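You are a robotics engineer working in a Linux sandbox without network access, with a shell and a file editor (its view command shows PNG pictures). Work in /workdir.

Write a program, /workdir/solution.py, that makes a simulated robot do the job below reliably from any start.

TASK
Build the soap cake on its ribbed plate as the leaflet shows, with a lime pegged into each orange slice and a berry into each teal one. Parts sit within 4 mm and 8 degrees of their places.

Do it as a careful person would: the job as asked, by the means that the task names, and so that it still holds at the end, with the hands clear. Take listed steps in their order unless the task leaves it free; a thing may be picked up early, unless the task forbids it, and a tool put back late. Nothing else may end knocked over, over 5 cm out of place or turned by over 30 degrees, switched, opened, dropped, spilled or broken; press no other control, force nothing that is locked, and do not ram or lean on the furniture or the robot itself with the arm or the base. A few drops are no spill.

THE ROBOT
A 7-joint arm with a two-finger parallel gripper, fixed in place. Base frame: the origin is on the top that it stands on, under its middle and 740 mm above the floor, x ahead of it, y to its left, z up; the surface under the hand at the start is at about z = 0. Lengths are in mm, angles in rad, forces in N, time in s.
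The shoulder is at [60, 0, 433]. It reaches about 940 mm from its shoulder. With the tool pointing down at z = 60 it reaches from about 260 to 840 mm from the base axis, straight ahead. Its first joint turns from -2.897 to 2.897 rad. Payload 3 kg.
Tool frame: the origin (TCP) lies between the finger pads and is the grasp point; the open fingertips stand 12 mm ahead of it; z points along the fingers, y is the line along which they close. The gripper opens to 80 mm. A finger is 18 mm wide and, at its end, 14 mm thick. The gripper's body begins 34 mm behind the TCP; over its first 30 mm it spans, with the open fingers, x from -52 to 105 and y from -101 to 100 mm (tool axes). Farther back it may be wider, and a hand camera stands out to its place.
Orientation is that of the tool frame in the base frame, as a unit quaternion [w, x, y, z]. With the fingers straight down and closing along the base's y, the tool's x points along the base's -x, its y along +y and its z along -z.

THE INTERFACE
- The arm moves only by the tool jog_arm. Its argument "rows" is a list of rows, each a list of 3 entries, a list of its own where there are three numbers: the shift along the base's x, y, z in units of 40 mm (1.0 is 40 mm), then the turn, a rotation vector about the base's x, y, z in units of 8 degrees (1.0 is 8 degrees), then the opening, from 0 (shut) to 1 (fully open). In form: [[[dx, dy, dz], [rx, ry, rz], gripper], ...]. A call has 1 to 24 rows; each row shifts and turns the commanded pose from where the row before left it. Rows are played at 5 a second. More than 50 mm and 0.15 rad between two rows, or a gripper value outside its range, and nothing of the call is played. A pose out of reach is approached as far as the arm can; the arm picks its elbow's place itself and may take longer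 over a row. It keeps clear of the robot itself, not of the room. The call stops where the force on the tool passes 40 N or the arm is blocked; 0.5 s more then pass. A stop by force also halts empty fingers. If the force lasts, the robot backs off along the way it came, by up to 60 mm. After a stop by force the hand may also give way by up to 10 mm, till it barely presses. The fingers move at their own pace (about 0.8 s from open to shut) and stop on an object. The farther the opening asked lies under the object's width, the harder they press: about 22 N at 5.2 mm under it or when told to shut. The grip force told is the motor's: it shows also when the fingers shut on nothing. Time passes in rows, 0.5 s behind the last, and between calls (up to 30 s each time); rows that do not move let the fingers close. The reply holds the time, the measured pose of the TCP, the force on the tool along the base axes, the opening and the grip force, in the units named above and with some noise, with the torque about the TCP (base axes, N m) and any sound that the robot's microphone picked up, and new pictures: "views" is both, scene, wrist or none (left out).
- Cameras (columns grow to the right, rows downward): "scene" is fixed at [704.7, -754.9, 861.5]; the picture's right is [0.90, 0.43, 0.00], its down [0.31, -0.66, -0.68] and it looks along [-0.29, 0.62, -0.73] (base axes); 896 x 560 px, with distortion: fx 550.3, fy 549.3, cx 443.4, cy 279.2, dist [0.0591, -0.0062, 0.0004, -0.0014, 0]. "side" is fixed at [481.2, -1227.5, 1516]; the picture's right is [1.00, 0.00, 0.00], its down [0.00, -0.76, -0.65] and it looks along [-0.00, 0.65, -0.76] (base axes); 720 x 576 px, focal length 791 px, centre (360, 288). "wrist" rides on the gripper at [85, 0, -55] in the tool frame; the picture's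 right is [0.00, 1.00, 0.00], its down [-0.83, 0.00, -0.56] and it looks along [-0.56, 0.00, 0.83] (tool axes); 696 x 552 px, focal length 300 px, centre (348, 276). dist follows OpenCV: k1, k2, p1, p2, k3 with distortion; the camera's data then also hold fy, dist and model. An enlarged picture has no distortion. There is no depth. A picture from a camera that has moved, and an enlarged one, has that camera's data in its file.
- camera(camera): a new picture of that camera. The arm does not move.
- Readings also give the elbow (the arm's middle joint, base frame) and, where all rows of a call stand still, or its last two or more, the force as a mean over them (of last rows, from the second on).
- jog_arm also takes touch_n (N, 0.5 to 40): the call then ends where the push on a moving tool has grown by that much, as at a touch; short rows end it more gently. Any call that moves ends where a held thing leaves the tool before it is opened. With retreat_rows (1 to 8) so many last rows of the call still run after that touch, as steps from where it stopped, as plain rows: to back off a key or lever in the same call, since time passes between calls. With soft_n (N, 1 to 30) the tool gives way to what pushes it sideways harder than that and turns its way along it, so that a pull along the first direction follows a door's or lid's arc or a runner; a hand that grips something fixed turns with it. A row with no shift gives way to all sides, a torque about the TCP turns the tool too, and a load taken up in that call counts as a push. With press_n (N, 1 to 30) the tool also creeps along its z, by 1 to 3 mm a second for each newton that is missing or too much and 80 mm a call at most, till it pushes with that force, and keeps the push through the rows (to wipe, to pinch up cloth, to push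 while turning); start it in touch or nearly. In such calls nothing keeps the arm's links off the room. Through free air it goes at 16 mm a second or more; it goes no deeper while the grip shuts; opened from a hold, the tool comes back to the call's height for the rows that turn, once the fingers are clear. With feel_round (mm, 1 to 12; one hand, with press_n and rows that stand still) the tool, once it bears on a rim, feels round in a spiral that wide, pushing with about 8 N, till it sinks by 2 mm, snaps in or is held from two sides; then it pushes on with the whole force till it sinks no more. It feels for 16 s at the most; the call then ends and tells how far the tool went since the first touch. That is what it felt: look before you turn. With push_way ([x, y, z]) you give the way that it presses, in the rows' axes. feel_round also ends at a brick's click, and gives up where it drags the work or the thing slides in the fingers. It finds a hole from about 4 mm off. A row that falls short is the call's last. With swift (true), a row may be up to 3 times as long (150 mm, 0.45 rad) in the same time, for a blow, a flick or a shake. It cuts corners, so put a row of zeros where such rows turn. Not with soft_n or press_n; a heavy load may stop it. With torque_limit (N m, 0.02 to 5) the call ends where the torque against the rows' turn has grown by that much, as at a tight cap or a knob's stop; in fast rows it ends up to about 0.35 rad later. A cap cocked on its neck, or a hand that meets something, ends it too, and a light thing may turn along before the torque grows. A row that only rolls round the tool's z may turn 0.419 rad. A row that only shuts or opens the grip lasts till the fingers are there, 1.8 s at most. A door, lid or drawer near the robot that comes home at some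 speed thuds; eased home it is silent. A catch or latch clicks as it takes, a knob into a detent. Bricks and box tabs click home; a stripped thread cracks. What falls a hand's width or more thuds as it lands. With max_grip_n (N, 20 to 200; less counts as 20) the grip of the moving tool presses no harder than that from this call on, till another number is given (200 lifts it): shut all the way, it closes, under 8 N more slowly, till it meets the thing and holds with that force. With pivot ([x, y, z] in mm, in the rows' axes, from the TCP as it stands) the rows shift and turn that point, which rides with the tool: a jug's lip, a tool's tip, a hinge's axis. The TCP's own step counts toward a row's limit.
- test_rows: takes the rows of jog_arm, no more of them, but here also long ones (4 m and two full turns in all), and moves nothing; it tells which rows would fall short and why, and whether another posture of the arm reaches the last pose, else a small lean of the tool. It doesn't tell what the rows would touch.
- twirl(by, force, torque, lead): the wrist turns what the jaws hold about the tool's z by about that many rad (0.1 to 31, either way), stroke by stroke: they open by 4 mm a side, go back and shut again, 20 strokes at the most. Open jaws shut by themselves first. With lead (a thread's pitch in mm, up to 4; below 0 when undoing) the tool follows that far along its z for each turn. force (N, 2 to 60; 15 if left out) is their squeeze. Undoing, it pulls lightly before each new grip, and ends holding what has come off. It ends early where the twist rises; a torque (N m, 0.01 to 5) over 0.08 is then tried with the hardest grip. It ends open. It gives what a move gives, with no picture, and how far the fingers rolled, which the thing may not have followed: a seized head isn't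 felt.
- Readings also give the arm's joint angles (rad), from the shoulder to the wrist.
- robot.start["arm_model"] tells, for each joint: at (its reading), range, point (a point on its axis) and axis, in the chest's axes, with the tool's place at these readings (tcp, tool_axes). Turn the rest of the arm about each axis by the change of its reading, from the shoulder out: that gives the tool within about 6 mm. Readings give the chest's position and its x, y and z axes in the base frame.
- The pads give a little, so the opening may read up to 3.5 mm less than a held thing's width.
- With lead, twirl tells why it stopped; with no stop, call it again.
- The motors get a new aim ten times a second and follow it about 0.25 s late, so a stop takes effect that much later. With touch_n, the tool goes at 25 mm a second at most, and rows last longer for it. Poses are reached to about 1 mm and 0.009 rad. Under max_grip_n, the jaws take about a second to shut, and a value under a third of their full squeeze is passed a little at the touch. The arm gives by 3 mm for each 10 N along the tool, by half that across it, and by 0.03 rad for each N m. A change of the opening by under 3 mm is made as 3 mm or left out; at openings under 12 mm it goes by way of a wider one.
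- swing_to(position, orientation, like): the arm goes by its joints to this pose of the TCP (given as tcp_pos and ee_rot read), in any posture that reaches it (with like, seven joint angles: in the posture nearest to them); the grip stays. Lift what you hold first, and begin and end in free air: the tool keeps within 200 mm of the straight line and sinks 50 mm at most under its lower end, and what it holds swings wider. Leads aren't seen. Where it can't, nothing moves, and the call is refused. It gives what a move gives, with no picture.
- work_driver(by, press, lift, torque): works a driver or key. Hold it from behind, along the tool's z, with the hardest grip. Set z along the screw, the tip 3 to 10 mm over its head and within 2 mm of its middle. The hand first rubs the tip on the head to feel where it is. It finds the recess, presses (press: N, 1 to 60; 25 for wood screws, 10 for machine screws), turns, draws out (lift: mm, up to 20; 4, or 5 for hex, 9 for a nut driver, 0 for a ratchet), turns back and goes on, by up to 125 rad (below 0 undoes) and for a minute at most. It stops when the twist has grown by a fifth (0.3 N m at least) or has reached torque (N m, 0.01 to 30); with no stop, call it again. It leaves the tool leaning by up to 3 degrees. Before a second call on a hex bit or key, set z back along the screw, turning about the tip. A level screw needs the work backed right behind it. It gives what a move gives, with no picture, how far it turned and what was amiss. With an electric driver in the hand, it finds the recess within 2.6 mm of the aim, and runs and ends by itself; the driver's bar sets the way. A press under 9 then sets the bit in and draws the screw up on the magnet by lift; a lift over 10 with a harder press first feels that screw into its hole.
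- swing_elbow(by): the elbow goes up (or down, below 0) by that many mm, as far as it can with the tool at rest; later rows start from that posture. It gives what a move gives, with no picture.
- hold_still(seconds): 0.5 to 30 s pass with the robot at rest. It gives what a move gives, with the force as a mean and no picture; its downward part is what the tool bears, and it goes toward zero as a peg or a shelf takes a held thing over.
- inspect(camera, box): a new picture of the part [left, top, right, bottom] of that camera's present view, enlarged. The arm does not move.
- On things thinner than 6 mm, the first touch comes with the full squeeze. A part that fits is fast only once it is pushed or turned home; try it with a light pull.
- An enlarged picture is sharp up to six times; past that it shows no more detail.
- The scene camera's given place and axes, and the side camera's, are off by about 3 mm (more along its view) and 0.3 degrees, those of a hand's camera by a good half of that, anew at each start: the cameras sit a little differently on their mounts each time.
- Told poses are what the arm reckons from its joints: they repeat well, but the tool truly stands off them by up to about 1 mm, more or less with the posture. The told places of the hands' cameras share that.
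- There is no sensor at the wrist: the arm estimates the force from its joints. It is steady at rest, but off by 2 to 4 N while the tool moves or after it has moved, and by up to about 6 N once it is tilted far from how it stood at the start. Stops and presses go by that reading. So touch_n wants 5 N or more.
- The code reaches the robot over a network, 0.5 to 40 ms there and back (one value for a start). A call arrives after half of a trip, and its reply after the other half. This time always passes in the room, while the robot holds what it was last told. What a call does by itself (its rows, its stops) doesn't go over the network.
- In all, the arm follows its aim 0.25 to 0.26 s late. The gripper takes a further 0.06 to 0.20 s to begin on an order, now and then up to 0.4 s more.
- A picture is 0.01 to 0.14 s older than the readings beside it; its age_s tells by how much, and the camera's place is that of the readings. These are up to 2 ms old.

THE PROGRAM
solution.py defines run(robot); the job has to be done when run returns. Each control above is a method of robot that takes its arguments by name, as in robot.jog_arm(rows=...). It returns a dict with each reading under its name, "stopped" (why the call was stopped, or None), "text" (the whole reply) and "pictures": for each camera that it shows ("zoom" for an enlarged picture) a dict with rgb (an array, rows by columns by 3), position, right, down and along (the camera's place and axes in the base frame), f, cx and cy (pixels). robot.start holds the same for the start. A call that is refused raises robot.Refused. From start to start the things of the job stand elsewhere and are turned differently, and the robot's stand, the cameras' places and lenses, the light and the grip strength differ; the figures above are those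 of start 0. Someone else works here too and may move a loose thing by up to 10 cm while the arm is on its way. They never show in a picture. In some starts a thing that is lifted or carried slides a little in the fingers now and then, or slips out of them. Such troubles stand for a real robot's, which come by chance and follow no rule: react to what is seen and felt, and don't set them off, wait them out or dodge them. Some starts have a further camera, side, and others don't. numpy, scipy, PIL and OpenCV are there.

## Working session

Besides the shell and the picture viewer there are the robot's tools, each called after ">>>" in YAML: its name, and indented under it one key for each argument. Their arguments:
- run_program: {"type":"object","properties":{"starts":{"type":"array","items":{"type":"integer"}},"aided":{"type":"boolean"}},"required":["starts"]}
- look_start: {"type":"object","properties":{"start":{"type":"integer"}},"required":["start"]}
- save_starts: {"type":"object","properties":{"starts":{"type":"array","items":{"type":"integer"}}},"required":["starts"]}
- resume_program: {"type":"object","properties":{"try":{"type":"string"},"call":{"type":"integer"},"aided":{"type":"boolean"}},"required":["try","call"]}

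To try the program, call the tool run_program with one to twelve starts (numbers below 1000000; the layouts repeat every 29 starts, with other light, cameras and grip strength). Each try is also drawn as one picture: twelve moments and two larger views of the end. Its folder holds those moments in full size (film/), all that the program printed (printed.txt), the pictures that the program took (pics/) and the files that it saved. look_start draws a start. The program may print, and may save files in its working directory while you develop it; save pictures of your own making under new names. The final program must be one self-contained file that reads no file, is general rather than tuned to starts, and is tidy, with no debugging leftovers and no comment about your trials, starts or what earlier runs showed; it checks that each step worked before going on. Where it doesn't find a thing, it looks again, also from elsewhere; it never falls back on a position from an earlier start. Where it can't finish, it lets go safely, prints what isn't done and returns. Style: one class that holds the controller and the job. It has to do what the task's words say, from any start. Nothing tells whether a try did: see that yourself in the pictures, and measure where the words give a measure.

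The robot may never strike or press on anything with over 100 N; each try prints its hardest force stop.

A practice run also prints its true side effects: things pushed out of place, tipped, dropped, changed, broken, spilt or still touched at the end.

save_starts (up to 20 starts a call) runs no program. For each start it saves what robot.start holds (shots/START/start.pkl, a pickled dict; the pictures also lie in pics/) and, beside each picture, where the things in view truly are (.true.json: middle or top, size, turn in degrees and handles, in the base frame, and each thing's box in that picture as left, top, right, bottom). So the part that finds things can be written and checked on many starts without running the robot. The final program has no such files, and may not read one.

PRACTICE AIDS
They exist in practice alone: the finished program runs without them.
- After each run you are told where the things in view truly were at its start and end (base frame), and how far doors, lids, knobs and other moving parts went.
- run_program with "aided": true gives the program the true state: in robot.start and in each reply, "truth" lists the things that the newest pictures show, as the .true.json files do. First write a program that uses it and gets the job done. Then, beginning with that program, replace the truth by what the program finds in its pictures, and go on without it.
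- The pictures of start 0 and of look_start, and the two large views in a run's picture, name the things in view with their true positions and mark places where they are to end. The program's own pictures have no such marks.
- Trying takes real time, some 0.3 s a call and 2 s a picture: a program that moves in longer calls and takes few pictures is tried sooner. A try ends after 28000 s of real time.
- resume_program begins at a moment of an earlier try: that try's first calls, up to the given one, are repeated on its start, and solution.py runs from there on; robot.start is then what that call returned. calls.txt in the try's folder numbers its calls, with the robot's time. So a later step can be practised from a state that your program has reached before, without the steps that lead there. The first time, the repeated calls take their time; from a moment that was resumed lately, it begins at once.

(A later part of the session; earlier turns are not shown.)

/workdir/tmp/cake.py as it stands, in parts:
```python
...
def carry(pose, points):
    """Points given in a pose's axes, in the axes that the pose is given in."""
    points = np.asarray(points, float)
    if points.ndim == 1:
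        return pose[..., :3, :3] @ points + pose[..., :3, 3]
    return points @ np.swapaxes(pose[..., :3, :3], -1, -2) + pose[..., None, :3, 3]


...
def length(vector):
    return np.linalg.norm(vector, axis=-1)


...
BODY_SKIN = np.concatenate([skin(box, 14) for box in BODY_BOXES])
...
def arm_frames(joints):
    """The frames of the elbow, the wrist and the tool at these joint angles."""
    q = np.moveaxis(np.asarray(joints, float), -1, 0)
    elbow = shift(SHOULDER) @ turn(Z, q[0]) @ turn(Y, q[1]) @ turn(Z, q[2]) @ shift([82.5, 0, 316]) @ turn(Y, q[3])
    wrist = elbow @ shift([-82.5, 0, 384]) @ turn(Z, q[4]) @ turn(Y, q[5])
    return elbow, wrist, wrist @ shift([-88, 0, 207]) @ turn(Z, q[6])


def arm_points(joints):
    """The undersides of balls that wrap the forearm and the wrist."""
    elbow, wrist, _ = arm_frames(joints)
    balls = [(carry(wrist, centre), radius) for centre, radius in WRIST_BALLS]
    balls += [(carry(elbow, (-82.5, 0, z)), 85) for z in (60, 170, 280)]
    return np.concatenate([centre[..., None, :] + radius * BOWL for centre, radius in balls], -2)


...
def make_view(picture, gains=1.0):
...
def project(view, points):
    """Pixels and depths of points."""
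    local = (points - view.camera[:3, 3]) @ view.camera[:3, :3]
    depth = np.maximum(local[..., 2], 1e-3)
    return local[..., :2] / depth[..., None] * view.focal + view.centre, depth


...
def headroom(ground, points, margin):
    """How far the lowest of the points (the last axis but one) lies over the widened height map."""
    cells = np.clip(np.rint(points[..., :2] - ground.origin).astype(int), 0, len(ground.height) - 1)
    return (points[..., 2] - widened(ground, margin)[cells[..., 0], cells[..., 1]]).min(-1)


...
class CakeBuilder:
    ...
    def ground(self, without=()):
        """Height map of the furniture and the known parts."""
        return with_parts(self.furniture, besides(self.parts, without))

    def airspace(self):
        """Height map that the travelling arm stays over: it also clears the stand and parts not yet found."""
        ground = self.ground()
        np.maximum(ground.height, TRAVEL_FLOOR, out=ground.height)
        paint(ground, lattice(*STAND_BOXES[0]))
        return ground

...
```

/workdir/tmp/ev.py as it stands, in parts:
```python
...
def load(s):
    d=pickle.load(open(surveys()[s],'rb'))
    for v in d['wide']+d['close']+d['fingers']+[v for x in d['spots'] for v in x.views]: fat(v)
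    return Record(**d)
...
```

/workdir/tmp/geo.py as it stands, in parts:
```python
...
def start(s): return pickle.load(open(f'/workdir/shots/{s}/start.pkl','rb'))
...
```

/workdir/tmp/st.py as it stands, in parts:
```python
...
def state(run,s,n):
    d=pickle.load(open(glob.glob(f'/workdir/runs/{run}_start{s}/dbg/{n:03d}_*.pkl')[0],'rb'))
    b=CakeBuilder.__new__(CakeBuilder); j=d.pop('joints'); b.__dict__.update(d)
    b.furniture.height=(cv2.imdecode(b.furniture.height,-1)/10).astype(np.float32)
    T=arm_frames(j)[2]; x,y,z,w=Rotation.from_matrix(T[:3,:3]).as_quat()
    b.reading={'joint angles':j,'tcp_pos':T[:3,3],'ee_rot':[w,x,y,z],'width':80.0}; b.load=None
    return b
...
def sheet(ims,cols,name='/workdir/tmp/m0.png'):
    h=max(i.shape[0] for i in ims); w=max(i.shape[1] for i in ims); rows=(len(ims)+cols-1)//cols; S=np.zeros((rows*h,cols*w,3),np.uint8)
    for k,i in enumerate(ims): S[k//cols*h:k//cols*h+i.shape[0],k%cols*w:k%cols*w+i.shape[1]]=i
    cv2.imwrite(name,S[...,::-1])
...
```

```bash
cd /workdir && cat src/6_job.py src/9_run.py
```

```text
    # ------------------------------------------------------------ choosing the next move

    def part_in(self, slot):
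        return next((part for part in self.parts if sits_in(part, slot)), None)

    def empty_slots(self):
        return sorted((slot for slot in self.slots if not self.part_in(slot)), key=lambda slot: RECIPE.index(slot.kind))

    def loose_parts(self):
        return besides(self.parts, [self.part_in(slot) for slot in self.slots])

    def maps(self, without=()):
        return Record(low=self.ground(without), high=self.airspace(), near=self.joints, failed=self.failed,
                      plate=self.plate)

    def cake_goals(self, maps, kind, pose):
        """Goals on the cake for a part that is due, the best kind first."""
        empty = self.empty_slots()
        vacant = [slot for slot in empty if is_vacant(maps.low, slot)]
        slots = [slot for slot in vacant if slot.kind == kind == empty[0].kind]
        if not slots:
            return
        poses = np.concatenate([variants(kind, slot.pose) for slot in slots])
        if kind not in TOPPINGS:
            yield from (make_goals(poses, drop) for drop in (0, 8))
            return
        floor = poses[:, 2, 3].min() + PEG_LENGTH
        yield make_goals(poses, 5, 0, floor)
        if kind != "lime" or pose[2, 3] > floor - 20 and tilt(pose) < 30 * DEG:
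            yield make_goals(poses, PEG_DROP, PEG_GIVE, floor)
            return
        # A lime that can only be held by its tips goes crosswise into a hole and is set right with a second grasp.
        for slots in (slots, [slot for slot in vacant if slot.kind == "berry"]):
            poses = np.reshape([slot.pose @ turn(Z, steps(24)) for slot in slots], (-1, 4, 4))
            yield make_goals(poses, PEG_DROP, PEG_GIVE, floor)

    def plan_onto_cake(self, part, maps):
        picks = (best_pick(maps, part.kind, part.pose, goals) for goals in self.cake_goals(maps, part.kind, part.pose))
        return next(filter(None, picks), None)

    def plan_regrasp(self, part, maps):
        """A pick that lays a part on the mat so that the next grasp can finish it, or at least more upright."""
        kind, spots = part.kind, free_spots(maps)
        for rest in RESTS[kind]:
            goals = resting_goals(kind, rest, spots)
            if tilt(rest) < tilt(part.pose) + 15 * DEG and best_pick(maps, kind, part.pose, goals):
                sequels = [self.plan_onto_cake(Record(kind=kind, pose=pose), maps) for pose in goals.poses[:16]]
                costs = np.array([sequel.cost if sequel else np.inf for sequel in sequels])
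                goals.poses = goals.poses[:16][costs < costs.min() + 1.5]
                pick = best_pick(maps, kind, part.pose, goals)
                if pick:
                    return pick
        lower = table_goals(maps, kind, tilt(part.pose) - 20 * DEG)
        return next(filter(None, (best_pick(maps, kind, part.pose, goals) for goals in lower)), None)

    def plan_set_aside(self, part, maps):
        """A pick that moves a part, lying as it does, to a free spot."""
        spots = free_spots(maps)
        spots = spots[length(spots - part.pose[:3, 3]) > 60]
        goals = resting_goals(part.kind, shift(-part.pose[:3, 3]) @ part.pose, spots)
        return best_pick(maps, part.kind, part.pose, goals)

    def in_the_way(self, part, pegged_too=False):
        """The loose, later or, if asked, pegged parts that keep the hand from a part, or that part from its place."""
        settled = [other for other in besides(self.parts, self.loose_parts())
                   if RECIPE.index(other.kind) <= RECIPE.index("core" if pegged_too else part.kind)]
        maps = self.maps(besides(self.parts, settled))
        pick = not pegged_too and self.plan_onto_cake(part, maps) or self.plan_set_aside(part, maps)
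        if not pick:
            return []
        load, void = carry(pick.hold, CORNERS[part.kind]), blank_ground(part.pose[:3, 3], -1000)
        points = np.concatenate([carry(end.tool, hand_points(end.opening, np.r_[load, (load + load.mean(0)) / 2]))
                                 for end in (pick, pick.delivery)])
        return [other for other in besides(self.parts, settled + [part])
                if headroom(with_parts(void, [other]), points, 4) < FINGER_GAP]

    def attempts(self, due):
        """Planners with their parts: straight onto the cake, else for a regrasp, else to make room."""
        lying = [part for part in self.loose_parts() if part.kind in TOPPINGS and tilt(part.pose) > 60 * DEG]
        shaded = [part for part in lying if length((part.pose - self.plate)[:2, 3]) < CAKE_SHADOW]
        fallen = [part for part in shaded if part.pose[2, 3] > PLATE_FLOOR + SLICE_HEIGHT - 5]
        for part in shaded if len(self.empty_slots()) > 15 else besides(fallen, due):
            yield self.plan_set_aside, part
            yield from ((self.plan_set_aside, other) for other in self.in_the_way(part))
        for part in due:
            yield self.plan_onto_cake, part
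            if not besides([part], lying):
                yield self.plan_regrasp, part
        yield from ((self.plan_regrasp, part) for part in besides(due, lying))
        yield from ((self.plan_set_aside, other) for part in due for other in self.in_the_way(part))
        yield from ((self.plan_set_aside, part) for part in due)
        yield from ((self.plan_set_aside, other) for part in fallen for other in self.in_the_way(part, pegged_too=True))

    def next_pick(self):
        """The part to take next and how. Awkward parts go first, while there is a choice of places."""
        kind = self.empty_slots()[0].kind
        due = sorted((part for part in self.loose_parts() if part.kind == kind),
                     key=lambda part: (part.pose[2, 3] < 45, -round(tilt(part.pose), 1), -length(part.pose[:2, 3])))
        for planner, part in self.attempts(due):
            plan = planner(part, self.maps([part]))
            if plan:
                return part, plan
        self.failed, self.parts = [], besides(self.parts, due)
        self.study([Record(kind=kind, place=middle(kind, part.pose), views=[]) for part in due])
        raise RuntimeError(f"no grasp for any {kind} part")

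    # ------------------------------------------------------------ picking and placing

    def fit_closely(self, kind, pose, information, slack):
        """Fits a part to one enlarged view. Returns its pose and the fit's support."""
        view = self.zoom(middle(kind, pose), REACH[kind] + 18)
        return fit([view], kind, pose, information, slack) if view else (pose, 0.0)

    def check_reach(self, tool):
        if "would fall short" in self.robot.test_rows(rows=self.rows_to(tool, 40)[:24])["text"]:
            self.failed.append(tool)
            raise RuntimeError("the arm cannot go straight down here")

    def descend(self, tool, stages, way=np.zeros((1, 3))):
        """Goes down to a pose in stages of (height over it, mm a row). Returns how far over it the hand ends."""
        for height, step in stages:
            if not self.glide(shift(on_way(way, height)) @ tool, step, touch_n=TOUCH_FORCE):
                break
        return self.tool[2, 3] - tool[2, 3]

    def withdraw(self, *shifts):
        for pose in shift(shifts) @ self.tool:
            self.glide(pose, 12)

    def hover(self, plan):
        try:
            self.travel(plan.hover)
        except RuntimeError:
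            if not self.reading["stopped"]:
                self.failed.append(plan.tool)
            raise

    def reach_for(self, part, plan):
        """Looks at a part from above and brings the open fingers down round it."""
        self.set_grip(plan.opening)
        self.hover(plan)
        self.rest()
        pose, support = self.fit_closely(part.kind, part.pose, trust([5, 5, 0.3, 0.3, 0.3, 10]), 6.0)
        if support < 0.4:
            self.forget(part)
            self.search(part.pose[:3, 3])
            raise RuntimeError(f"a {part.kind} part is not where it was")
        moved, part.pose = length(middle(part.kind, pose) - middle(part.kind, part.pose)), pose
        tool = pose @ np.linalg.inv(plan.hold)
        if moved > 3 or length(turn_between(tool, plan.tool)) > 8 * DEG and part.kind not in ROUND:
            raise RuntimeError(f"a {part.kind} part has shifted")
        self.check_reach(tool)
        self.forget(part)
        if self.descend(tool, ((35, 5), (LAST_STRETCH, 3), (0, 1.5), (0, 1.5)), plan.way) > 2.5:
            self.give_up(part, plan)

    def give_up(self, part, plan):
        self.failed.append(plan.tool)
        self.set_grip(plan.opening)
        self.withdraw(*plan.way[1:])
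        self.search(part.pose[:3, 3])
        raise RuntimeError(f"the fingers missed a {part.kind} part")

    def pick(self, part, plan):
        """Takes a part and lifts it."""
        self.reach_for(part, plan)
        self.set_grip(0)
        hold = np.linalg.inv(self.tool) @ part.pose
        hold[1, 3] = plan.hold[1, 3]
        hold, width = squared(part.kind, hold, plan.width)
        if not width - 6 < self.reading["width"] < plan.width + 2.5:
            self.give_up(part, plan)
        self.load = Record(kind=part.kind, hold=hold, width=width, gauge=self.reading["width"], tries=0,
                           goals=[Record(**{**vars(plan.goals), "drop": plan.goals.drop + 1.5})])
        self.withdraw(*plan.way[1:])
        self.check_load()

    def check_load(self):
        """Measures how the load lies in the fingers, or searches for it if it has slipped out."""
        load = self.load
        self.rest()
        if abs(self.reading["width"] - load.gauge) > 1.5:
            self.rest(2.0)
        load.gauge = self.reading["width"]
        if load.gauge < EMPTY_WIDTH:
            self.load, place = None, self.tool[:3, 3]
            self.unsure |= length((self.tool - self.plate)[:2, 3]) < 180
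            self.set_grip(80)
            self.search(place)
            raise RuntimeError(f"a {load.kind} part slipped out of the fingers")
        pose = self.tool @ load.hold
        view = self.zoom(middle(load.kind, pose), REACH[load.kind] + 18)
        if view:
            load.hold = np.linalg.inv(view.tool) @ fit_in_hand(view, load.kind, view.tool @ load.hold)

    def deliver(self):
        """Carries the load to where it was picked for or, failing that, to a free spot, and lets go of it there."""
        load, maps = self.load, self.maps()
        load.tries += 1
        options = chain(load.goals if load.tries < 4 else [], table_goals(maps, load.kind, np.pi))
        plan = next(filter(None, (best_delivery(maps, load.kind, load.hold, load.width, goals) for goals in options)),
                    None)
        if plan is None:
            raise RuntimeError(f"no place to put a {load.kind} part")
        planned = load.hold
        try:
            self.hover(plan)
        finally:
            self.check_load()
        if distance_between(load.kind, planned, load.hold) > 4:
            raise RuntimeError(f"a {load.kind} part slid in the fingers")
        goal = plan.goal
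        slot = min(self.slots, key=lambda slot: length((slot.pose - goal)[:3, 3]))
        slot = slot if length((slot.pose - goal)[:3, 3]) < 9 else None
        if slot and slot.base:
            view = self.zoom(carry(slot.pose, Z * PEG_LENGTH), 25)
            self.measure_holes([slot], [view] if view else [], 0.3)
            goal[:3, 3] = slot.pose[:3, 3]
        self.lower(goal, plan.raised, maps.low, NUDGES[load.kind in TOPPINGS] if slot else [(0, 0)])
        self.set_grip(plan.opening)
        self.load = None
        self.withdraw(Z * HOVER)
        self.rest()
        if slot:
            self.confirm(load.kind, goal)
        else:
            self.study([Record(kind=load.kind, place=middle(load.kind, goal), views=[])])

    def lower(self, goal, raised, ground, nudges):
        """Sets the load gently into its seat; where it meets an edge, it is lifted and tried a little aside."""
        load = self.load
        entry = max(-headroom(ground, carry(goal, CORNERS[load.kind]), 4), raised)
        axes = goal if load.kind in SLICES else upright_axes(self.tool)
        self.check_reach(shift(Z * raised) @ goal @ np.linalg.inv(load.hold))
        for nudge in nudges:
            tool = shift(axes[:3, :2] @ nudge) @ goal @ np.linalg.inv(load.hold)
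            stages = [(height, step) for height, step in ((entry + 9, 5), (entry + 3, 2))
                      if height < self.tool[2, 3] - tool[2, 3] + 1]
            short = self.descend(tool, stages + [(raised or -0.7, 1.5)])
            seated = short < (max(9.5, raised + 1.1) if load.kind in TOPPINGS else raised + 1.6)
            seated |= nudge is nudges[-1] and short < 5
            if seated and abs(self.reading["width"] - load.gauge) < 1.5:
                return
            self.withdraw(Z * 4)
            self.check_load()
        self.failed.append(tool)
        self.unsure = True
        self.withdraw(Z * HOVER)
        raise RuntimeError(f"a {load.kind} part does not go into its place")

    # ------------------------------------------------------------ checking the work

    def confirm(self, kind, pose):
        """Looks whether the part that was let go is in its slot; if it is not, searches for it."""
        place = pose[:3, 3]
        if kind in HOLES:
            hole = carry(pose, HOLES[kind])
            seen = locate_hole([view for view in [self.zoom(hole, 30)] if view], hole, (3, 3, 0.1))
            pose = None if seen is None else shift(seen - hole) @ pose
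        else:
            upright = shift(place) @ turn(Z, np.arctan2(pose[1, 0], pose[0, 0]))
            pose, support = self.fit_closely(kind, upright, trust([1, 1, 1, 2, 2, 10]), 4.0)
            pose = pose if support > 0.4 else None
        if pose is None:
            self.unsure = True
            self.search(place)
            raise RuntimeError(f"a {kind} part is not in its place")
        self.parts.append(Record(kind=kind, pose=pose))
        self.unsure |= all(slot.kind != kind for slot in self.empty_slots())

    def measure_holes(self, slots, views, height_doubt):
        """Moves toppings' places, and the parts under them, to the holes that the views show.

        Returns the parts whose holes do not show. What all holes stand too high or too low by is the camera's error.
        """
        bases, unseen = [self.part_in(slot.base) for slot in slots], []
        for slot, base in zip(slots, bases):
            hole = carry(base.pose, HOLES[base.kind])
            seen = locate_hole(views, hole, (3, 3, height_doubt))
            if seen is None:
                unseen.append(base)
            else:
                base.pose, slot.pose[:3, 3] = shift(seen - hole) @ base.pose, seen - Z * PEG_LENGTH
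        found = besides(bases, unseen)
        error = np.median([base.pose[2, 3] - PLATE_FLOOR for base in found] + [0])
        for base in found:
            base.pose = shift(-Z * error) @ base.pose
        return unseen

    def inspect(self):
        """Looks the cake over from three sides, measuring the open holes and the toppings."""
        centre, count = carry(self.plate, Z * (PLATE_FLOOR + SLICE_HEIGHT)), len(self.parts)
        views = [view for view in (self.zoom(centre, 95) for _ in self.tour(centre, 3, 220, (58, 72), 1.0)) if view]
        if len(views) < 2:
            raise RuntimeError("the cake cannot be looked over")
        self.unsure = False
        for part in self.parts:
            if part.kind in TOPPINGS and length((part.pose - self.plate)[:2, 3]) < 80:
                part.pose, support = fit(views, part.kind, part.pose, trust([3, 3, 3, 4, 4, 10]), 4.0)
                if support < 0.35:
                    self.forget(part)
        ground = self.ground()
        vacant = [slot for slot in self.slots if slot.base and self.part_in(slot.base) and is_vacant(ground, slot)]
        self.parts = besides(self.parts, self.measure_holes(vacant, views, 1))
        if len(self.parts) < count:
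            self.search(centre)

    # ------------------------------------------------------------ the job

    def step(self):
        """Does the one thing that the state of the work calls for. True once the cake is complete."""
        if self.load:
            return self.deliver()
        if not self.slots:
            return self.survey()
        empty = self.empty_slots()
        due = empty[0].kind if empty else None
        lost = [kind for kind in RECIPE if self.missing(kind)]
        if self.unsure:
            return self.inspect()
        if lost and (self.searches == 0 or due in lost and all(part.kind != due for part in self.loose_parts())):
            places = carry(self.mat, [(0, 0, 0), (280, 0, 0), (-280, 0, 0), (0, 200, 0), (0, -200, 0)])
            self.search(places[self.searches % len(places)])
            if any(self.missing(kind) for kind in lost):
                raise RuntimeError(f"not found yet: {', '.join(filter(self.missing, RECIPE))}")
        elif empty:
            self.pick(*self.next_pick())
        return not empty

    def let_go(self):
        """Puts a load down where that is safe, else straight below, and lifts the hand clear."""
        for _ in range(2):
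            if self.load:
                self.load.goals = []
                with suppress(RuntimeError):
                    self.deliver()
        if self.load:
            self.glide(shift(-Z * self.tool[2, 3]) @ self.tool, 1.5, touch_n=TOUCH_FORCE)
            self.set_grip(self.reading["width"] + 12)
        self.withdraw(Z * HOVER)

    def build(self):
        """Works step by step until the cake is complete, or until many steps have brought it no further."""
        idle, fewest = 0, np.inf
        while idle < MOST_IDLE_STEPS:
            try:
                if self.step():
                    print("The cake is complete.")
                    return
            except (RuntimeError, ValueError, self.robot.Refused) as setback:
                print(f"Setback: {setback}.")
            idle += 1
            if self.slots and len(self.empty_slots()) < fewest:
                idle, fewest = 0, len(self.empty_slots())
        self.let_go()
        print("Not done:", ", ".join(slot.kind for slot in self.empty_slots()) or "the cake could not be checked")

def run(robot):
    CakeBuilder(robot).build()
```

```bash
cd /workdir && sed -n 60,143p src/3_plan.py; sed -n 1,30p src/4_grasp.py; python tmp/lg.py 026 130 -a 950 982
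```

```text
def well_seen(spot):
    ways = np.array([unit(view.camera[:3, 3] - spot.place) for view in spot.views])
    return len(ways) > 2 and (ways @ ways.T).min() < np.cos(30 * DEG)


# ---------------------------------------------------------------- planning

GRIP_FORCE = 25
LEAFLET_HALF, LEAFLET_TOP = 210, 275
TRAVEL_FLOOR, TRAVEL_GAP, TRAVEL_MARGIN = 75.0, 14.0, 12
FINGER_GAP, HOVER, TABLE_DROP, PEG_DROP = 1.0, 48.0, 3.0, 9.0
# By how much a part may lean when it is let go: lying on the mat, and with its peg in a hole.
TABLE_GIVE, PEG_GIVE = 21 * DEG, 15 * DEG
# The cake keeps the hand from what lies this near to its middle.
CAKE_SHADOW = 170
# The hand may come down aslant, but for the last stretch.
SLANTS, LAST_STRETCH = (0, 0.25, 0.6, 1.2), 6
TOUCH_FORCE, EMPTY_WIDTH = 8, 4
MOST_IDLE_STEPS = 30
# Offsets at which a part is tried in its seat: slices and the core, then toppings.
NUDGES = ([(0, 0), (0.8, 1), (0.8, -1), (-1, 0), (2, 0), (-0.6, 1.8), (-0.6, -1.8), (1.6, 2.3), (1.6, -2.3), (0.5, 0)],
          [(0, 0), (2, 0), (-2, 0), (0, 2), (0, -2), (4, 0), (-4, 0)])


def cake_slots(plate):
    """The eighteen places of the cake; a topping's place is the hole of its base."""
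    slots = [Record(kind=SLICES[index % 2], base=None,
                    pose=plate @ turn(Z, angle) @ shift([SLICE_RADIUS, 0, PLATE_FLOOR]))
             for index, angle in enumerate(steps(8))]
    slots.append(Record(kind="core", base=None, pose=plate @ shift(Z * PLATE_FLOOR)))
    topping = {"orange": "lime", "teal": "berry", "core": "cream"}
    return slots + [Record(kind=topping[base.kind], base=base,
                           pose=base.pose @ shift(HOLES[base.kind] - Z * PEG_LENGTH) @ turn(Z, np.pi / 2))
                    for base in slots]


def best_posture(ground, tool, near, stickiness=0.03):
    """An easy posture for a tool pose, like a given one, that keeps the arm off the height map; or None."""
    options = postures(tool)
    order = np.argsort(awkwardness(options) + stickiness * ((options - near) ** 2).sum(1))
    if len(options):
        options = options[order[np.unique((np.linspace(0, 1, 30) ** 1.5 * (len(order) - 1)).astype(int))]]
        arm = arm_points(options)
        clear = (headroom(ground, arm, TRAVEL_MARGIN) > 8) & (body_room(arm) > BODY_GAP)
        if clear.any():
            return options[clear.argmax()]
    return None


def way_is_clear(ground, way, points):
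    """Whether swings through postures keep hand, load and arm over the height map; the ends may be a little tight."""
    joints = np.concatenate([np.linspace(a, b, int(np.abs(b - a).max() / 0.03) + 7) for a, b in zip(way, way[1:])])
    points, arm = carry(arm_frames(joints)[2], points), arm_points(joints)
    room = np.min([headroom(ground, points, TRAVEL_MARGIN), headroom(ground, arm, TRAVEL_MARGIN) + 10,
                   body_room(points) - BODY_GAP, body_room(arm) - BODY_GAP], 0)
    return (room > np.minimum(np.clip(room[-1] - 2, -2, 4), room[0] - 2 + 0.5 * np.arange(len(room)))).all()


def clear_way(ground, start, goal, points):
    """A list of postures that leads clear from one to another, straight or by way of others; or None."""
    def raised(joints, z):
        tool = arm_frames(joints)[2]
        lifted = best_posture(ground, shift(Z * max(z - tool[2, 3], 0)) @ tool, joints, 3.0)
        return joints if lifted is None else lifted

    def homed(joints):
        place = arm_frames(joints)[2][:3, 3] - SHOULDER
        return np.array([np.arctan2(place[1], place[0]), -0.2, 0, 2.4, 0, 0.94, joints[6]])

    def candidates():
        yield [goal]
        for z in (200, 300, 400):
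            ends = [raised(start, z), raised(goal, z)]
            yield from ([ends[0], goal], [ends[1], goal], ends + [goal])
        yield [raised(start, 300), homed(start), homed(goal), raised(goal, 300), goal]
        chance = np.random.default_rng(0)
        for spread in np.linspace(0.1, 0.5, 200):
            shares = np.sort(chance.random((chance.integers(1, 3), 1)), 0)
            bends = start + shares * (goal - start) + chance.normal(0, spread, (len(shares), 7))
            yield [*np.clip(bends, LIMITS[:, 0] + 0.1, LIMITS[:, 1] - 0.1), goal]

    return next((way for way in candidates() if way_is_clear(ground, [start] + way, points)), None)


# ---------------------------------------------------------------- planning grasps

def farthest(points, axis):
    """The spot of a shape that lies farthest out along an axis."""
    extent = points @ axis
    return points[extent > extent.max() - 0.3].mean(0)


def pinch(centre, axis, width, cost):
    """A way to pinch a part: the two spots that the pads touch, the line along which they close, and a cost."""
    axis = unit(np.array(axis))
    return centre + np.outer((-0.5, 0.5), width * axis), axis, cost


def lime_pinches():
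    """By the faces, from tip to tip, or from the peg's end to the rind; a lime that lies flat is not quite level."""
    body, _, peg = SHAPES["lime"]
    faces = ((0, 29.5, 0), (9, 28, 1.5), (-9, 28, 1.5), (0, 32.5, 3), (8, 31, 4), (-8, 31, 4),
             (15, 26, 6), (-15, 26, 6), (17, 24.5, 9), (-17, 24.5, 9))
    lines = [pinch((0, y, z), X, 12.9 - abs(y) / 18, cost) for y, z, cost in faces]
    for skew, z in lattice(np.array([12, -12, 20, -20]) * DEG, (29.5, 32)):
        lines.append(pinch((0, 0, z), carry(turn(Z, skew), X), 12.9 + 18 * abs(np.sin(skew)), 12 * abs(skew) + z - 28))
    for skew, z in ((0, 15), (0, 17.5), (6 * DEG, 17), (-6 * DEG, 17)):
        lines.append((np.array([(0, -22.7, z), (0, 22.7, z)]), carry(turn(Z, skew), Y), z - 9))
    for axis in unit(lattice((0, 0.07, -0.07), [1], (0, 0.2, -0.2, 0.4, -0.4))):
        lines.append((np.array([farthest(body, -axis), farthest(body, axis)]), axis, 1 + 6 * abs(axis[1] * axis[2])))
    for axis in unit(lattice((0, 0.1, -0.1), (0, 0.27, -0.27, 0.58, -0.58, 1, -1), [1])):
        lines.append((np.array([farthest(peg, -axis), farthest(body, axis)]), axis, 1 + 3 * axis[1] ** 2))
    return lines

 950 rec cream [ 290.7 -194.3 27.2] t44 h154 sup 0.99 n3 #166
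 950 ### Setback: no grasp for any cream part.
 950 PICK cream [ 290.7 -194.3 27.2] t44 h154 cost 3.9 w32/40 [ 291. -197. 34.] lean 13 cam 3 sl 13 way [-11. -14.] -> [464. 87. 71.] t0 l45 2s #167 call 762
 959 fit reach_for cream #168 d [ 0. -0.4 -0. ] r [-0. -0. -0.5] sup 0.91
 966 descend to 0.0 short 0.3 err [-0.4 -0.1] 0.3deg F [ 1.3 -1.1 -1. ]
 968 closed 30.6 22.2
 971 fit check_load cream #169 d [-1.5 -0.3 2.9] r [ -0.1 -15.3 -1.6] sup 0.68
 976 stopped swing_to the arm was blocked (hand on something outside); the commanded pose is now the measured one [1.0, -1.1, -2.0]
 979 fit check_load cream #170 d [0. 0. 0.2] r [-0.1 -0. 0. ] sup 0.72
 979 ### Setback: the arm was blocked (hand on something outside); the commanded pose is now the measured one.
 979 stopped swing_to the arm was blocked (hand on something outside); the commanded pose is now the measured one [0.4, 1.2, -1.3]
 982 fit check_load cream #171 d [-0.1 0.1 0. ] r [-0.1 -0.2 0. ] sup 0.68
 982 ### Setback: the arm was blocked (hand on something outside); the commanded pose is now the measured one.
 982 stopped swing_to the arm was blocked (hand on something outside); the commanded pose is now the measured one [1.4, 1.2, -2.5]
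```

```bash
cd /workdir && ls runs/026_start130 runs/026_start130/film | head -60; sed -n 760,790p runs/026_start130/calls.txt | cut -c1-330; tail -5 runs/026_start130/swings.txt
```

```text
runs/026_start130:
cake_used.py
calls.txt
dbg
film
film.png
log.txt
pics
printed.txt
solution.py
swings.txt

runs/026_start130/film:
00_0s.png
01_34s.png
02_86s.png
03_127s.png
04_177s.png
05_246s.png
06_376s.png
07_521s.png
08_645s.png
09_756s.png
10_935s.png
11_1050s.png
760 959.3 s hold_still
761 959.3 s inspect
762 959.4 s test_rows
763 961.7 s jog_arm
764 964.3 s jog_arm
765 965.6 s jog_arm
766 966.4 s jog_arm
767 967.5 s jog_arm
768 968.2 s jog_arm
769 970.2 s jog_arm
770 971.2 s hold_still
771 971.2 s inspect
772 972.5 s jog_arm
773 974.0 s swing_to
774 975.7 s swing_to
775 978.3 s swing_to
776 979.3 s hold_still
777 979.4 s inspect
778 981.0 s swing_to
779 982.0 s hold_still
780 982.0 s inspect
781 983.5 s swing_to
782 984.6 s hold_still
783 984.6 s inspect
784 986.0 s swing_to
785 987.1 s hold_still
786 987.1 s inspect
787 988.5 s swing_to
788 989.6 s hold_still
789 989.6 s inspect
790 991.0 s swing_to
[-0.934, 0.813, -0.003, 1.815, 0.14, 1.574, 0.11] [-0.929, 0.831, -0.005, 1.789, 0.136, 1.584, 0.105] [-0.934, 0.813, -0.003, 1.813, 0.14, 1.576, 0.11]
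[-0.934, 0.813, -0.003, 1.813, 0.14, 1.576, 0.11] [-0.929, 0.832, -0.004, 1.788, 0.135, 1.584, 0.105] [-0.934, 0.817, -0.003, 1.812, 0.14, 1.576, 0.11]
[-0.934, 0.817, -0.003, 1.813, 0.138, 1.576, 0.11] [-0.93, 0.831, -0.003, 1.789, 0.135, 1.583, 0.105] [-0.934, 0.817, -0.005, 1.812, 0.14, 1.578, 0.11]
[-0.934, 0.817, -0.005, 1.812, 0.14, 1.578, 0.11] [-0.93, 0.83, -0.003, 1.791, 0.134, 1.581, 0.105] [-0.934, 0.817, -0.005, 1.812, 0.14, 1.58, 0.11]
[-0.934, 0.817, -0.005, 1.812, 0.14, 1.58, 0.11] [-0.93, 0.828, -0.002, 1.793, 0.134, 1.578, 0.105] [-0.934, 0.817, -0.005, 1.812, 0.14, 1.58, 0.11]
```

```bash
cd /workdir && head -n -25 runs/026_start130/swings.txt | tail -6; cat runs/026_start130/printed.txt | tail -5
```

```text
[-0.833, 0.11, 0.119, 2.868, 0.312, 0.195, -2.07] [-1.31, 0.325, 0.533, 2.863, 0.621, 0.084, -0.738] [-1.312, 0.325, 0.538, 2.864, 0.625, 0.082, -0.74]
[-1.314, 0.304, 0.539, 2.873, 0.616, 0.096, -0.714] [-1.252, -0.13, 0.511, 2.938, 0.651, 0.466, -0.661] [-1.306, -0.133, 0.569, 2.937, 0.668, 0.471, -0.675]
[-1.306, -0.133, 0.569, 2.937, 0.668, 0.471, -0.675] [-1.132, 0.345, 0.296, 2.37, 0.399, 1.017, -0.276] [-1.103, 0.342, 0.267, 2.37, 0.407, 1.021, -0.281]
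[-1.103, 0.342, 0.267, 2.37, 0.407, 1.021, -0.281] [-0.958, 0.823, 0.022, 1.803, 0.13, 1.564, 0.124] [-0.941, 0.782, 0.005, 1.874, 0.147, 1.524, 0.103]
[-0.941, 0.782, 0.005, 1.874, 0.147, 1.524, 0.103] [-0.957, 0.824, 0.022, 1.802, 0.129, 1.565, 0.124] [-0.939, 0.815, 0.002, 1.817, 0.143, 1.557, 0.112]
[-0.939, 0.815, 0.002, 1.817, 0.143, 1.557, 0.112] [-0.957, 0.826, 0.022, 1.799, 0.128, 1.569, 0.124] [-0.939, 0.815, 0.002, 1.817, 0.143, 1.559, 0.112]
344MB 2026s 31 setbacks; Not done: cream
```

View /workdir/runs/026_start130/film/11_1050s.png

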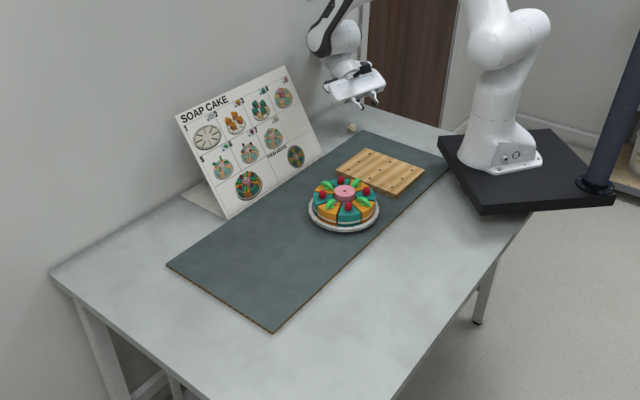

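```bash
cd /workdir && cat tmp/st.py | head -60; ls runs/026_start130/dbg | tail -5; cat > tmp/q11.py <<'E'
import sys; sys.path.insert(0,'tmp')
from cake import *
np.set_printoptions(precision=2,suppress=True)
for q in ([-0.939, 0.815, 0.002, 1.817, 0.143, 1.557, 0.112],[-0.958, 0.823, 0.022, 1.803, 0.13, 1.564, 0.124],[-1.103, 0.342, 0.267, 2.37, 0.407, 1.021, -0.281]):
    e,w,t=arm_frames(np.array(q)); print(e[:3,3],w[:3,3]); print(t)
E
python tmp/q11.py; python tmp/lg.py 026 130 -a 0 60
```

```text
"""load a saved state into an offline CakeBuilder"""
import sys,pickle,glob,numpy as np,cv2
sys.path.insert(0,'/workdir/tmp')
import cake
from cake import *
np.set_printoptions(precision=2,suppress=True,linewidth=200)
def state(run,s,n):
    d=pickle.load(open(glob.glob(f'/workdir/runs/{run}_start{s}/dbg/{n:03d}_*.pkl')[0],'rb'))
    b=CakeBuilder.__new__(CakeBuilder); j=d.pop('joints'); b.__dict__.update(d)
    b.furniture.height=(cv2.imdecode(b.furniture.height,-1)/10).astype(np.float32)
    T=arm_frames(j)[2]; x,y,z,w=Rotation.from_matrix(T[:3,:3]).as_quat()
    b.reading={'joint angles':j,'tcp_pos':T[:3,3],'ee_rot':[w,x,y,z],'width':80.0}; b.load=None
    return b
def item(run,s,n):
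    d=pickle.load(open(glob.glob(f'/workdir/runs/{run}_start{s}/dbg/{n:03d}_*.pkl')[0],'rb'))
    for v in d['views']: v.image=cv2.imdecode(v.image,1)
    return Record(**d)
def draw(v,kind,poses,cols=((255,0,255),(0,255,0),(0,200,255)),w=520):
    im=v.image.copy()
    for p in outline(v,kind)[0].astype(int): im[p[1],p[0]]=(255,255,255)
    for T,c in zip(poses,cols):
        for piece in SHAPES[kind]:
            px=project(v,carry(T,piece))[0]; cv2.polylines(im,[(cv2.convexHull(px.astype(np.float32))*16).astype(np.int32)],True,c,1,cv2.LINE_AA,4)
    return cv2.resize(im,(w,int(w*im.shape[0]/im.shape[1])),interpolation=cv2.INTER_AREA)
def sheet(ims,cols,name='/workdir/tmp/m0.png'):
    h=max(i.shape[0] for i in ims); w=max(i.shape[1] for i in ims); rows=(len(ims)+cols-1)//cols; S=np.zeros((rows*h,cols*w,3),np.uint8)
    for k,i in enumerate(ims): S[k//cols*h:k//cols*h+i.shape[0],k%cols*w:k%cols*w+i.shape[1]]=i
    cv2.imwrite(name,S[...,::-1])
def show(items,cols=3,w=460):
    ims=[]
    for run,s,n in items:
        d=item(run,s,n)
        for v in d.views:
            if hasattr(d,'kind'): im=draw(v,d.kind,[d.before,d.after],w=w)
            else:
                im=v.image.copy(); cv2.polylines(im,[project(v,d.place+ring(3.7,0,24))[0].astype(np.int32)],True,(255,0,255)); im=cv2.resize(im,(w,int(w*im.shape[0]/im.shape[1])))
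            cv2.putText(im,f'{s}#{n}',(5,18),0,0.6,(255,255,0),2); ims.append(im)
    sheet(ims,cols)
if __name__=='__main__':
    run=sys.argv[1]; show([(run,*map(int,a.split('#'))) for a in sys.argv[2:]])
193_hand.pkl
194_hand.pkl
195_hand.pkl
196_hand.pkl
197_hand.pkl
[ 229.37 -231.14  589.7 ] [ 383.16 -439.95  294.73]
[[  -0.2     0.9    -0.39  328.04]
 [   0.45    0.44    0.78 -314.85]
 [   0.87   -0.03   -0.49  116.12]
 [   0.      0.      0.      1.  ]]
[ 227.   -234.37  587.41] [ 384.21 -442.94  294.08]
[[  -0.19    0.9    -0.39  329.52]
 [   0.45    0.44    0.78 -317.13]
 [   0.87   -0.03   -0.49  115.83]
 [   0.      0.      0.      1.  ]]
[ 161.02 -151.69  704.01] [ 339.02 -312.76  393.15]
[[  -0.65    0.76   -0.01  372.2 ]
 [   0.59    0.51    0.63 -243.45]
 [   0.49    0.4    -0.77  181.75]
 [   0.      0.      0.      1.  ]]
```

```bash
cd /workdir && ls runs/026_start130/dbg | grep -i -E "16[0-9]|17[0-2]"; cat tmp/dev_run.py | head -120
```

```text
160_inspect.pkl
161_hole.pkl
162_state.pkl
163_reach_for.pkl
164_rec.pkl
165_state.pkl
166_rec.pkl
167_state.pkl
168_reach_for.pkl
169_hand.pkl
170_hand.pkl
171_hand.pkl
172_hand.pkl
"""dev wrapper: runs cake.CakeBuilder with a log (log.txt), overlays (dbg/) and state pickles"""
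import sys,os,time,pickle,traceback,builtins,importlib.util
import numpy as np
def make(robot,opts):
    src=open('/workdir/tmp/cake.py').read(); open('cake_used.py','w').write(src)
    import types; cake=types.ModuleType('cake'); exec(compile(src,'cake_used.py','exec'),cake.__dict__); sys.modules['cake']=cake
    g=cake.__dict__; cv2=cake.cv2; R=cake.Record
    np.set_printoptions(precision=1,suppress=True,linewidth=250)
    os.makedirs('dbg',exist_ok=True); LOG=open('log.txt','w'); SW=open('swings.txt','w'); N=[0]; SET=[]; B=[]
    def log(*a):
        print(f"{B[0].reading['t']:6.0f}",*a,file=LOG,flush=True)
    def pr(*a):
        log('###',*a); SET.append(' '.join(map(str,a)))
    g['print']=pr
    def slim(v): return R(**{**vars(v),'masks':{},'outlines':{},'image':cv2.imencode('.jpg',v.image,[1,97,cv2.IMWRITE_JPEG_SAMPLING_FACTOR,cv2.IMWRITE_JPEG_SAMPLING_FACTOR_444])[1]})
    def save(tag,**d):
        N[0]+=1; pickle.dump(d,open(f'dbg/{N[0]:03d}_{tag}.pkl','wb')); return f'#{N[0]}'
    def desc(T): return f"{T[:3,3].round()} lean {180-np.degrees(cake.tilt(T)):.0f} cam {np.degrees(np.arcsin(np.clip(T[2,0],-1,1))):.0f} sl {np.degrees(np.arcsin(T[2,1])):.0f}"
    def pdesc(k,T): return f"{k} {cake.middle(k,T)} t{np.degrees(cake.tilt(T)):.0f} h{np.degrees(np.arctan2(T[1,0],T[0,0])):.0f}"
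    of,oh,orec=cake.fit,cake.locate_hole,cake.recognise; inner=[0]
    def fit(views,kind,pose,info,slack=6.0):
        r=of(views,kind,pose,info,slack)
        if not inner[0]:
            who=sys._getframe(1).f_code.co_name; who=sys._getframe(2).f_code.co_name if who in('fit_closely','<genexpr>','<listcomp>') else who
            A=views[0].tool[:3,:3] if who=='check_load' else np.eye(3)
            log('  fit',who,kind,save(who,views=[slim(v) for v in views],kind=kind,before=pose,after=r[0],info=info,slack=slack),'d',A.T@(cake.middle(kind,r[0])-cake.middle(kind,pose)),'r',A.T@np.degrees(cake.turn_between(pose,r[0])),f'sup {r[1]:.2f}')
        return r
    def rec(views,kind,place):
        inner[0]+=1
        try: r=orec(views,kind,place)
        finally: inner[0]-=1
        log('  rec',pdesc(kind,r[0]),f'sup {r[1]:.2f} n{len(views)}',save('rec',views=[slim(v) for v in views],kind=kind,place=place,before=r[0],after=r[0])); return r
    def hole(views,place,doubt):
        r=oh(views,place,doubt); log('  hole',sys._getframe(1).f_code.co_name,save('hole',views=[slim(v) for v in views],place=place,found=r),None if r is None else r-place); return r
    ohand=cake.fit_in_hand
    def hand(view,kind,pose):
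        inner[0]+=1
        try: r=ohand(view,kind,pose); sup=of([view],kind,r,np.eye(6)*1e6,1.0)[1]
        finally: inner[0]-=1
        A=view.tool[:3,:3]
        log('  fit check_load',kind,save('hand',views=[slim(view)],kind=kind,before=pose,after=r),'d',A.T@(cake.middle(kind,r)-cake.middle(kind,pose)),'r',A.T@np.degrees(cake.turn_between(pose,r)),f'sup {sup:.2f}'); return r
    g['fit'],g['locate_hole'],g['recognise'],g['fit_in_hand']=fit,hole,rec,hand
    class Dev(cake.CakeBuilder):
        def state(s): return dict(plate=s.plate,mat=s.mat,leaflet=s.leaflet,furniture=R(origin=s.furniture.origin,height=cv2.imencode('.png',np.round(s.furniture.height*10).astype(np.uint16))[1],grown={}),parts=s.parts,slots=s.slots,gains=s.gains,correction=s.correction,mount=s.mount,failed=s.failed,joints=s.joints)
        def survey(s):
            super().survey(); log('survey',len(s.parts),'plate',s.plate[:2,3],'corr',s.correction[:3,3],'gains',s.gains)
        def next_pick(s):
            tag=save('state',**s.state()); t=time.time(); part,p=super().next_pick()
            log('PICK',pdesc(part.kind,part.pose),f"cost {p.cost:.1f} w{p.width:.0f}/{p.opening:.0f}",desc(p.tool),f'way {p.way[-1,:2].round()}' if p.way[:,:2].any() else '','->',p.delivery.goal[:3,3].round(),f't{np.degrees(cake.tilt(p.delivery.goal)):.0f} l{180-np.degrees(cake.tilt(p.delivery.tool)):.0f} {time.time()-t:.0f}s',tag,'call',CALLS[0]); return part,p
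        def set_grip(s,o):
            super().set_grip(o)
            if o==0: log('  closed',s.reading['width'],s.reading['gripper_force'])
        def descend(s,tool,st,*a):
            r=super().descend(tool,st,*a); log('  descend',desc(tool) if sys._getframe(1).f_code.co_name!='reach_for' else '',f'to {st[-1][0]:.1f} short {r:.1f} err',(s.tool[:2,3]-tool[:2,3]),f"{np.degrees(cake.length(cake.turn_between(tool,s.tool))):.1f}deg F",np.array(s.reading['force']),'STOP' if s.reading['stopped'] else ''); return r
        def search(s,place):
            log('SEARCH',place.round(),{k:s.missing(k) for k in cake.RECIPE if s.missing(k)}); super().search(place)
        def inspect(s):
            log('INSPECT'); return super().inspect()
        def step(s):
            if sum('no grasp' in x for x in SET[-3:])==3 or opts.get('until') and opts['until'](s) or time.time()-T0>opts.get('limit',3600) and not s.load:
                if s.slots: log('CUT',save('state',**s.state()),len(s.empty_slots()))
                SET.append('CUT'); return True
            return super().step()
    CALLS=[0]; T0=time.time()
    class Rob:
        def __getattr__(s,n):
            a=getattr(robot,n)
            if n in('start','Refused'): return a
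            def f(**k):
                CALLS[0]+=1
                try: r=a(**k)
                except robot.Refused as e: log('  REFUSED',n,str(e)[:60],B[0].joints.round(2).tolist(),np.round(k.get('like',0),2).tolist()); raise
                if n=='swing_to': print(np.round(B[0].joints,3).tolist(),np.round(k['like'],3).tolist(),np.round(r['joint angles'],3).tolist(),file=SW,flush=True)
                if r.get('stopped') and not(n=='jog_arm' and k.get('touch_n') and 'as much as was asked' in r['stopped']): log('  stopped',n,r['stopped'][:200],r.get('force'))
                if n=='test_rows' and 'would fall short' in r['text']: log('  test_rows',r['text'][:300])
                return r
            return f
    b=Dev(Rob()); B.append(b); return b,cake,log,SET
def run(robot,**opts):
    t0=time.time(); b,cake,log,SET=make(robot,opts)
    try:
        if opts.get('prepare'): opts['prepare'](b,cake,log)
        b.build()
    except Exception:
        log(traceback.format_exc()); print(traceback.format_exc()[-400:])
    import resource; print(f"{resource.getrusage(0).ru_maxrss//1024}MB {time.time()-t0:.0f}s",len(SET)-1,'setbacks;','CUT' if 'CUT' in SET else SET[-1][:150] if SET else '')
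```

```bash
cd /workdir && cat > tmp/q12.py <<'E'
import sys; sys.path.insert(0,'tmp')
from st import *
b=state('026',130,167)
H=b.ground().height; o=b.furniture.origin
im=np.clip(H/300*255,0,255).astype(np.uint8); im=cv2.applyColorMap(im,cv2.COLORMAP_JET)
q=np.array([-0.939, 0.815, 0.002, 1.817, 0.143, 1.557, 0.112])
P=np.r_[arm_points(q),carry(arm_frames(q)[2],BODY_SKIN)]
for p in P: 
    i,j=(p[:2]-o).astype(int); cv2.circle(im,(j,i),1,(255,255,255),-1)
cv2.imwrite('tmp/m0.png',cv2.resize(im[::-1,::-1],None,fx=.5,fy=.5))
print(b.leaflet,b.mat,o)
print('room',headroom(b.airspace(),arm_points(q),12),headroom(b.airspace(),carry(arm_frames(q)[2],BODY_SKIN),12))
n=b.leaflet[:3]*[1,1,0]; n/=length(n)
W=o+np.argwhere(H>800); print('wall at',(W@n[:2]).max(),'arm',(arm_points(q)@n).min(),'hand',(carry(arm_frames(q)[2],BODY_SKIN)@n).min(), 'leaf foot',(o+np.argwhere((H>200)&(H<280))).dot(n[:2]).min())
E
python tmp/q12.py; python - <<'E'
import json,glob
for f in glob.glob('/workdir/shots/14/pics/*.true.json')+glob.glob('/workdir/shots/14/*.true.json'):
    print(f); d=json.load(open(f)); print(str(d)[:1500]); break
E
```

```text
[ -0.62   0.62   0.49 428.61] [[  0.71  -0.71   0.   503.77]
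 [  0.71   0.71   0.    46.53]
 [  0.     0.     1.     0.  ]
 [  0.     0.     0.     1.  ]] [-285. -664.]
room 68.77554719227027 16.299470048615362
wall at -708.5184854631972 arm -682.7588754717733 hand -640.3171924093688 leaf foot -907.5003241508703
/workdir/shots/14/pics/000_wrist.true.json
{'time_s': 0.0, 'things': [{'name': 'lemongrass soap slice', 'centre': [624.0, 304.0, 29.0], 'size': [53.0, 60.0, 40.0], 'yaw': -141.0, 'tilt': 0, 'foot_top_z': [9.0, 49.0], 'box': [666, 274, 696, 310]}, {'name': 'pegged soap lime', 'centre': [196.0, -121.0, 25.0], 'size': [14.0, 47.0, 33.0], 'yaw': 77.0, 'tilt': 0, 'foot_top_z': [9.0, 42.0]}, {'name': 'mint soap slice', 'centre': [671.0, 406.0, 29.0], 'size': [53.0, 60.0, 40.0], 'yaw': -62.0, 'tilt': 0, 'foot_top_z': [9.0, 49.0]}, {'name': 'soap berry', 'centre': [344.0, 163.0, 17.0], 'size': [19.0, 19.0, 33.0], 'yaw': 126.0, 'tilt': 0, 'foot_top_z': [0.0, 33.0]}, {'name': 'lemongrass soap slice', 'centre': [768.0, 152.0, 29.0], 'size': [53.0, 60.0, 40.0], 'yaw': 23.0, 'tilt': 0, 'foot_top_z': [9.0, 49.0], 'box': [527, 349, 576, 394]}, {'name': 'pegged soap lime', 'centre': [260.0, 102.0, 16.0], 'size': [14.0, 47.0, 33.0], 'yaw': 40.0, 'tilt': 0, 'foot_top_z': [0.0, 33.0]}, {'name': 'mint soap slice', 'centre': [390.0, 302.0, 20.0], 'size': [53.0, 60.0, 40.0], 'yaw': 47.0, 'tilt': 0, 'foot_top_z': [0.0, 40.0]}, {'name': 'soap berry', 'centre': [549.0, -110.0, 26.0], 'size': [19.0, 19.0, 33.0], 'yaw': -76.0, 'tilt': 0, 'foot_top_z': [9.0, 42.0], 'box': [380, 237, 399, 257]}, {'name': 'lemongrass soap slice', 'centre': [730.0, 309.0, 29.0], 'size': [53.0, 60.0, 40.0], 'yaw': 135.0, 'tilt': 0, 'foot_top_z': [9.0, 49.0], 'box': [632, 338, 696, 377]}, {'name': 'pegged soap lime', 'centre': [473.0, -144.0, 25.0], 'size': [14.0, 47
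```

View /workdir/tmp/m0.png

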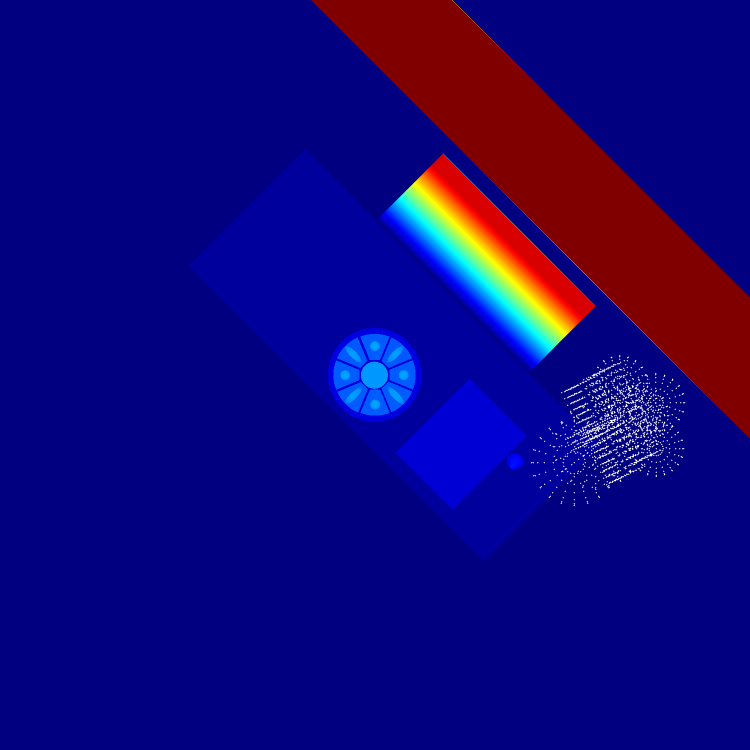

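```bash
cd /workdir && ls shots | tr '\n' ' '; ls shots/14/pics; cat > tmp/q13.py <<'E'
import sys; sys.path.insert(0,'tmp')
from st import *
b=state('026',130,167)
S=pickle.load(open('shots/14/start.pkl','rb'))
n=b.leaflet[:3]*[1,1,0]; n/=length(n); a=np.cross(Z,n)
ims=[]
for name in S['pictures']:
    if name=='wrist': continue
    v=make_view(S['pictures'][name]); im=v.image.copy()
    for d,c in((-708,(255,0,0)),(-660,(0,255,0))):
        P=n*d+a*np.linspace(-900,900,200)[:,None]
        for p in project(v,P)[0]: cv2.circle(im,(int(p[0]),int(p[1])),1,c,-1)
    for p in project(v,np.array([[328,-315,0],[383,-440,0]]))[0]: cv2.circle(im,(int(p[0]),int(p[1])),3,(255,0,255),-1)
    ims.append(im)
sheet(ims,2)
E
python tmp/q13.py
```

```text
0 1 10 11 12 13 14 15 16 17 18 19 2 20 21 22 23 24 25 26 27 28 3 4 5 6 7 8 9 000_scene.json
000_scene.png
000_scene.true.json
000_side.json
000_side.png
000_side.true.json
000_wrist.json
000_wrist.png
000_wrist.true.json
```

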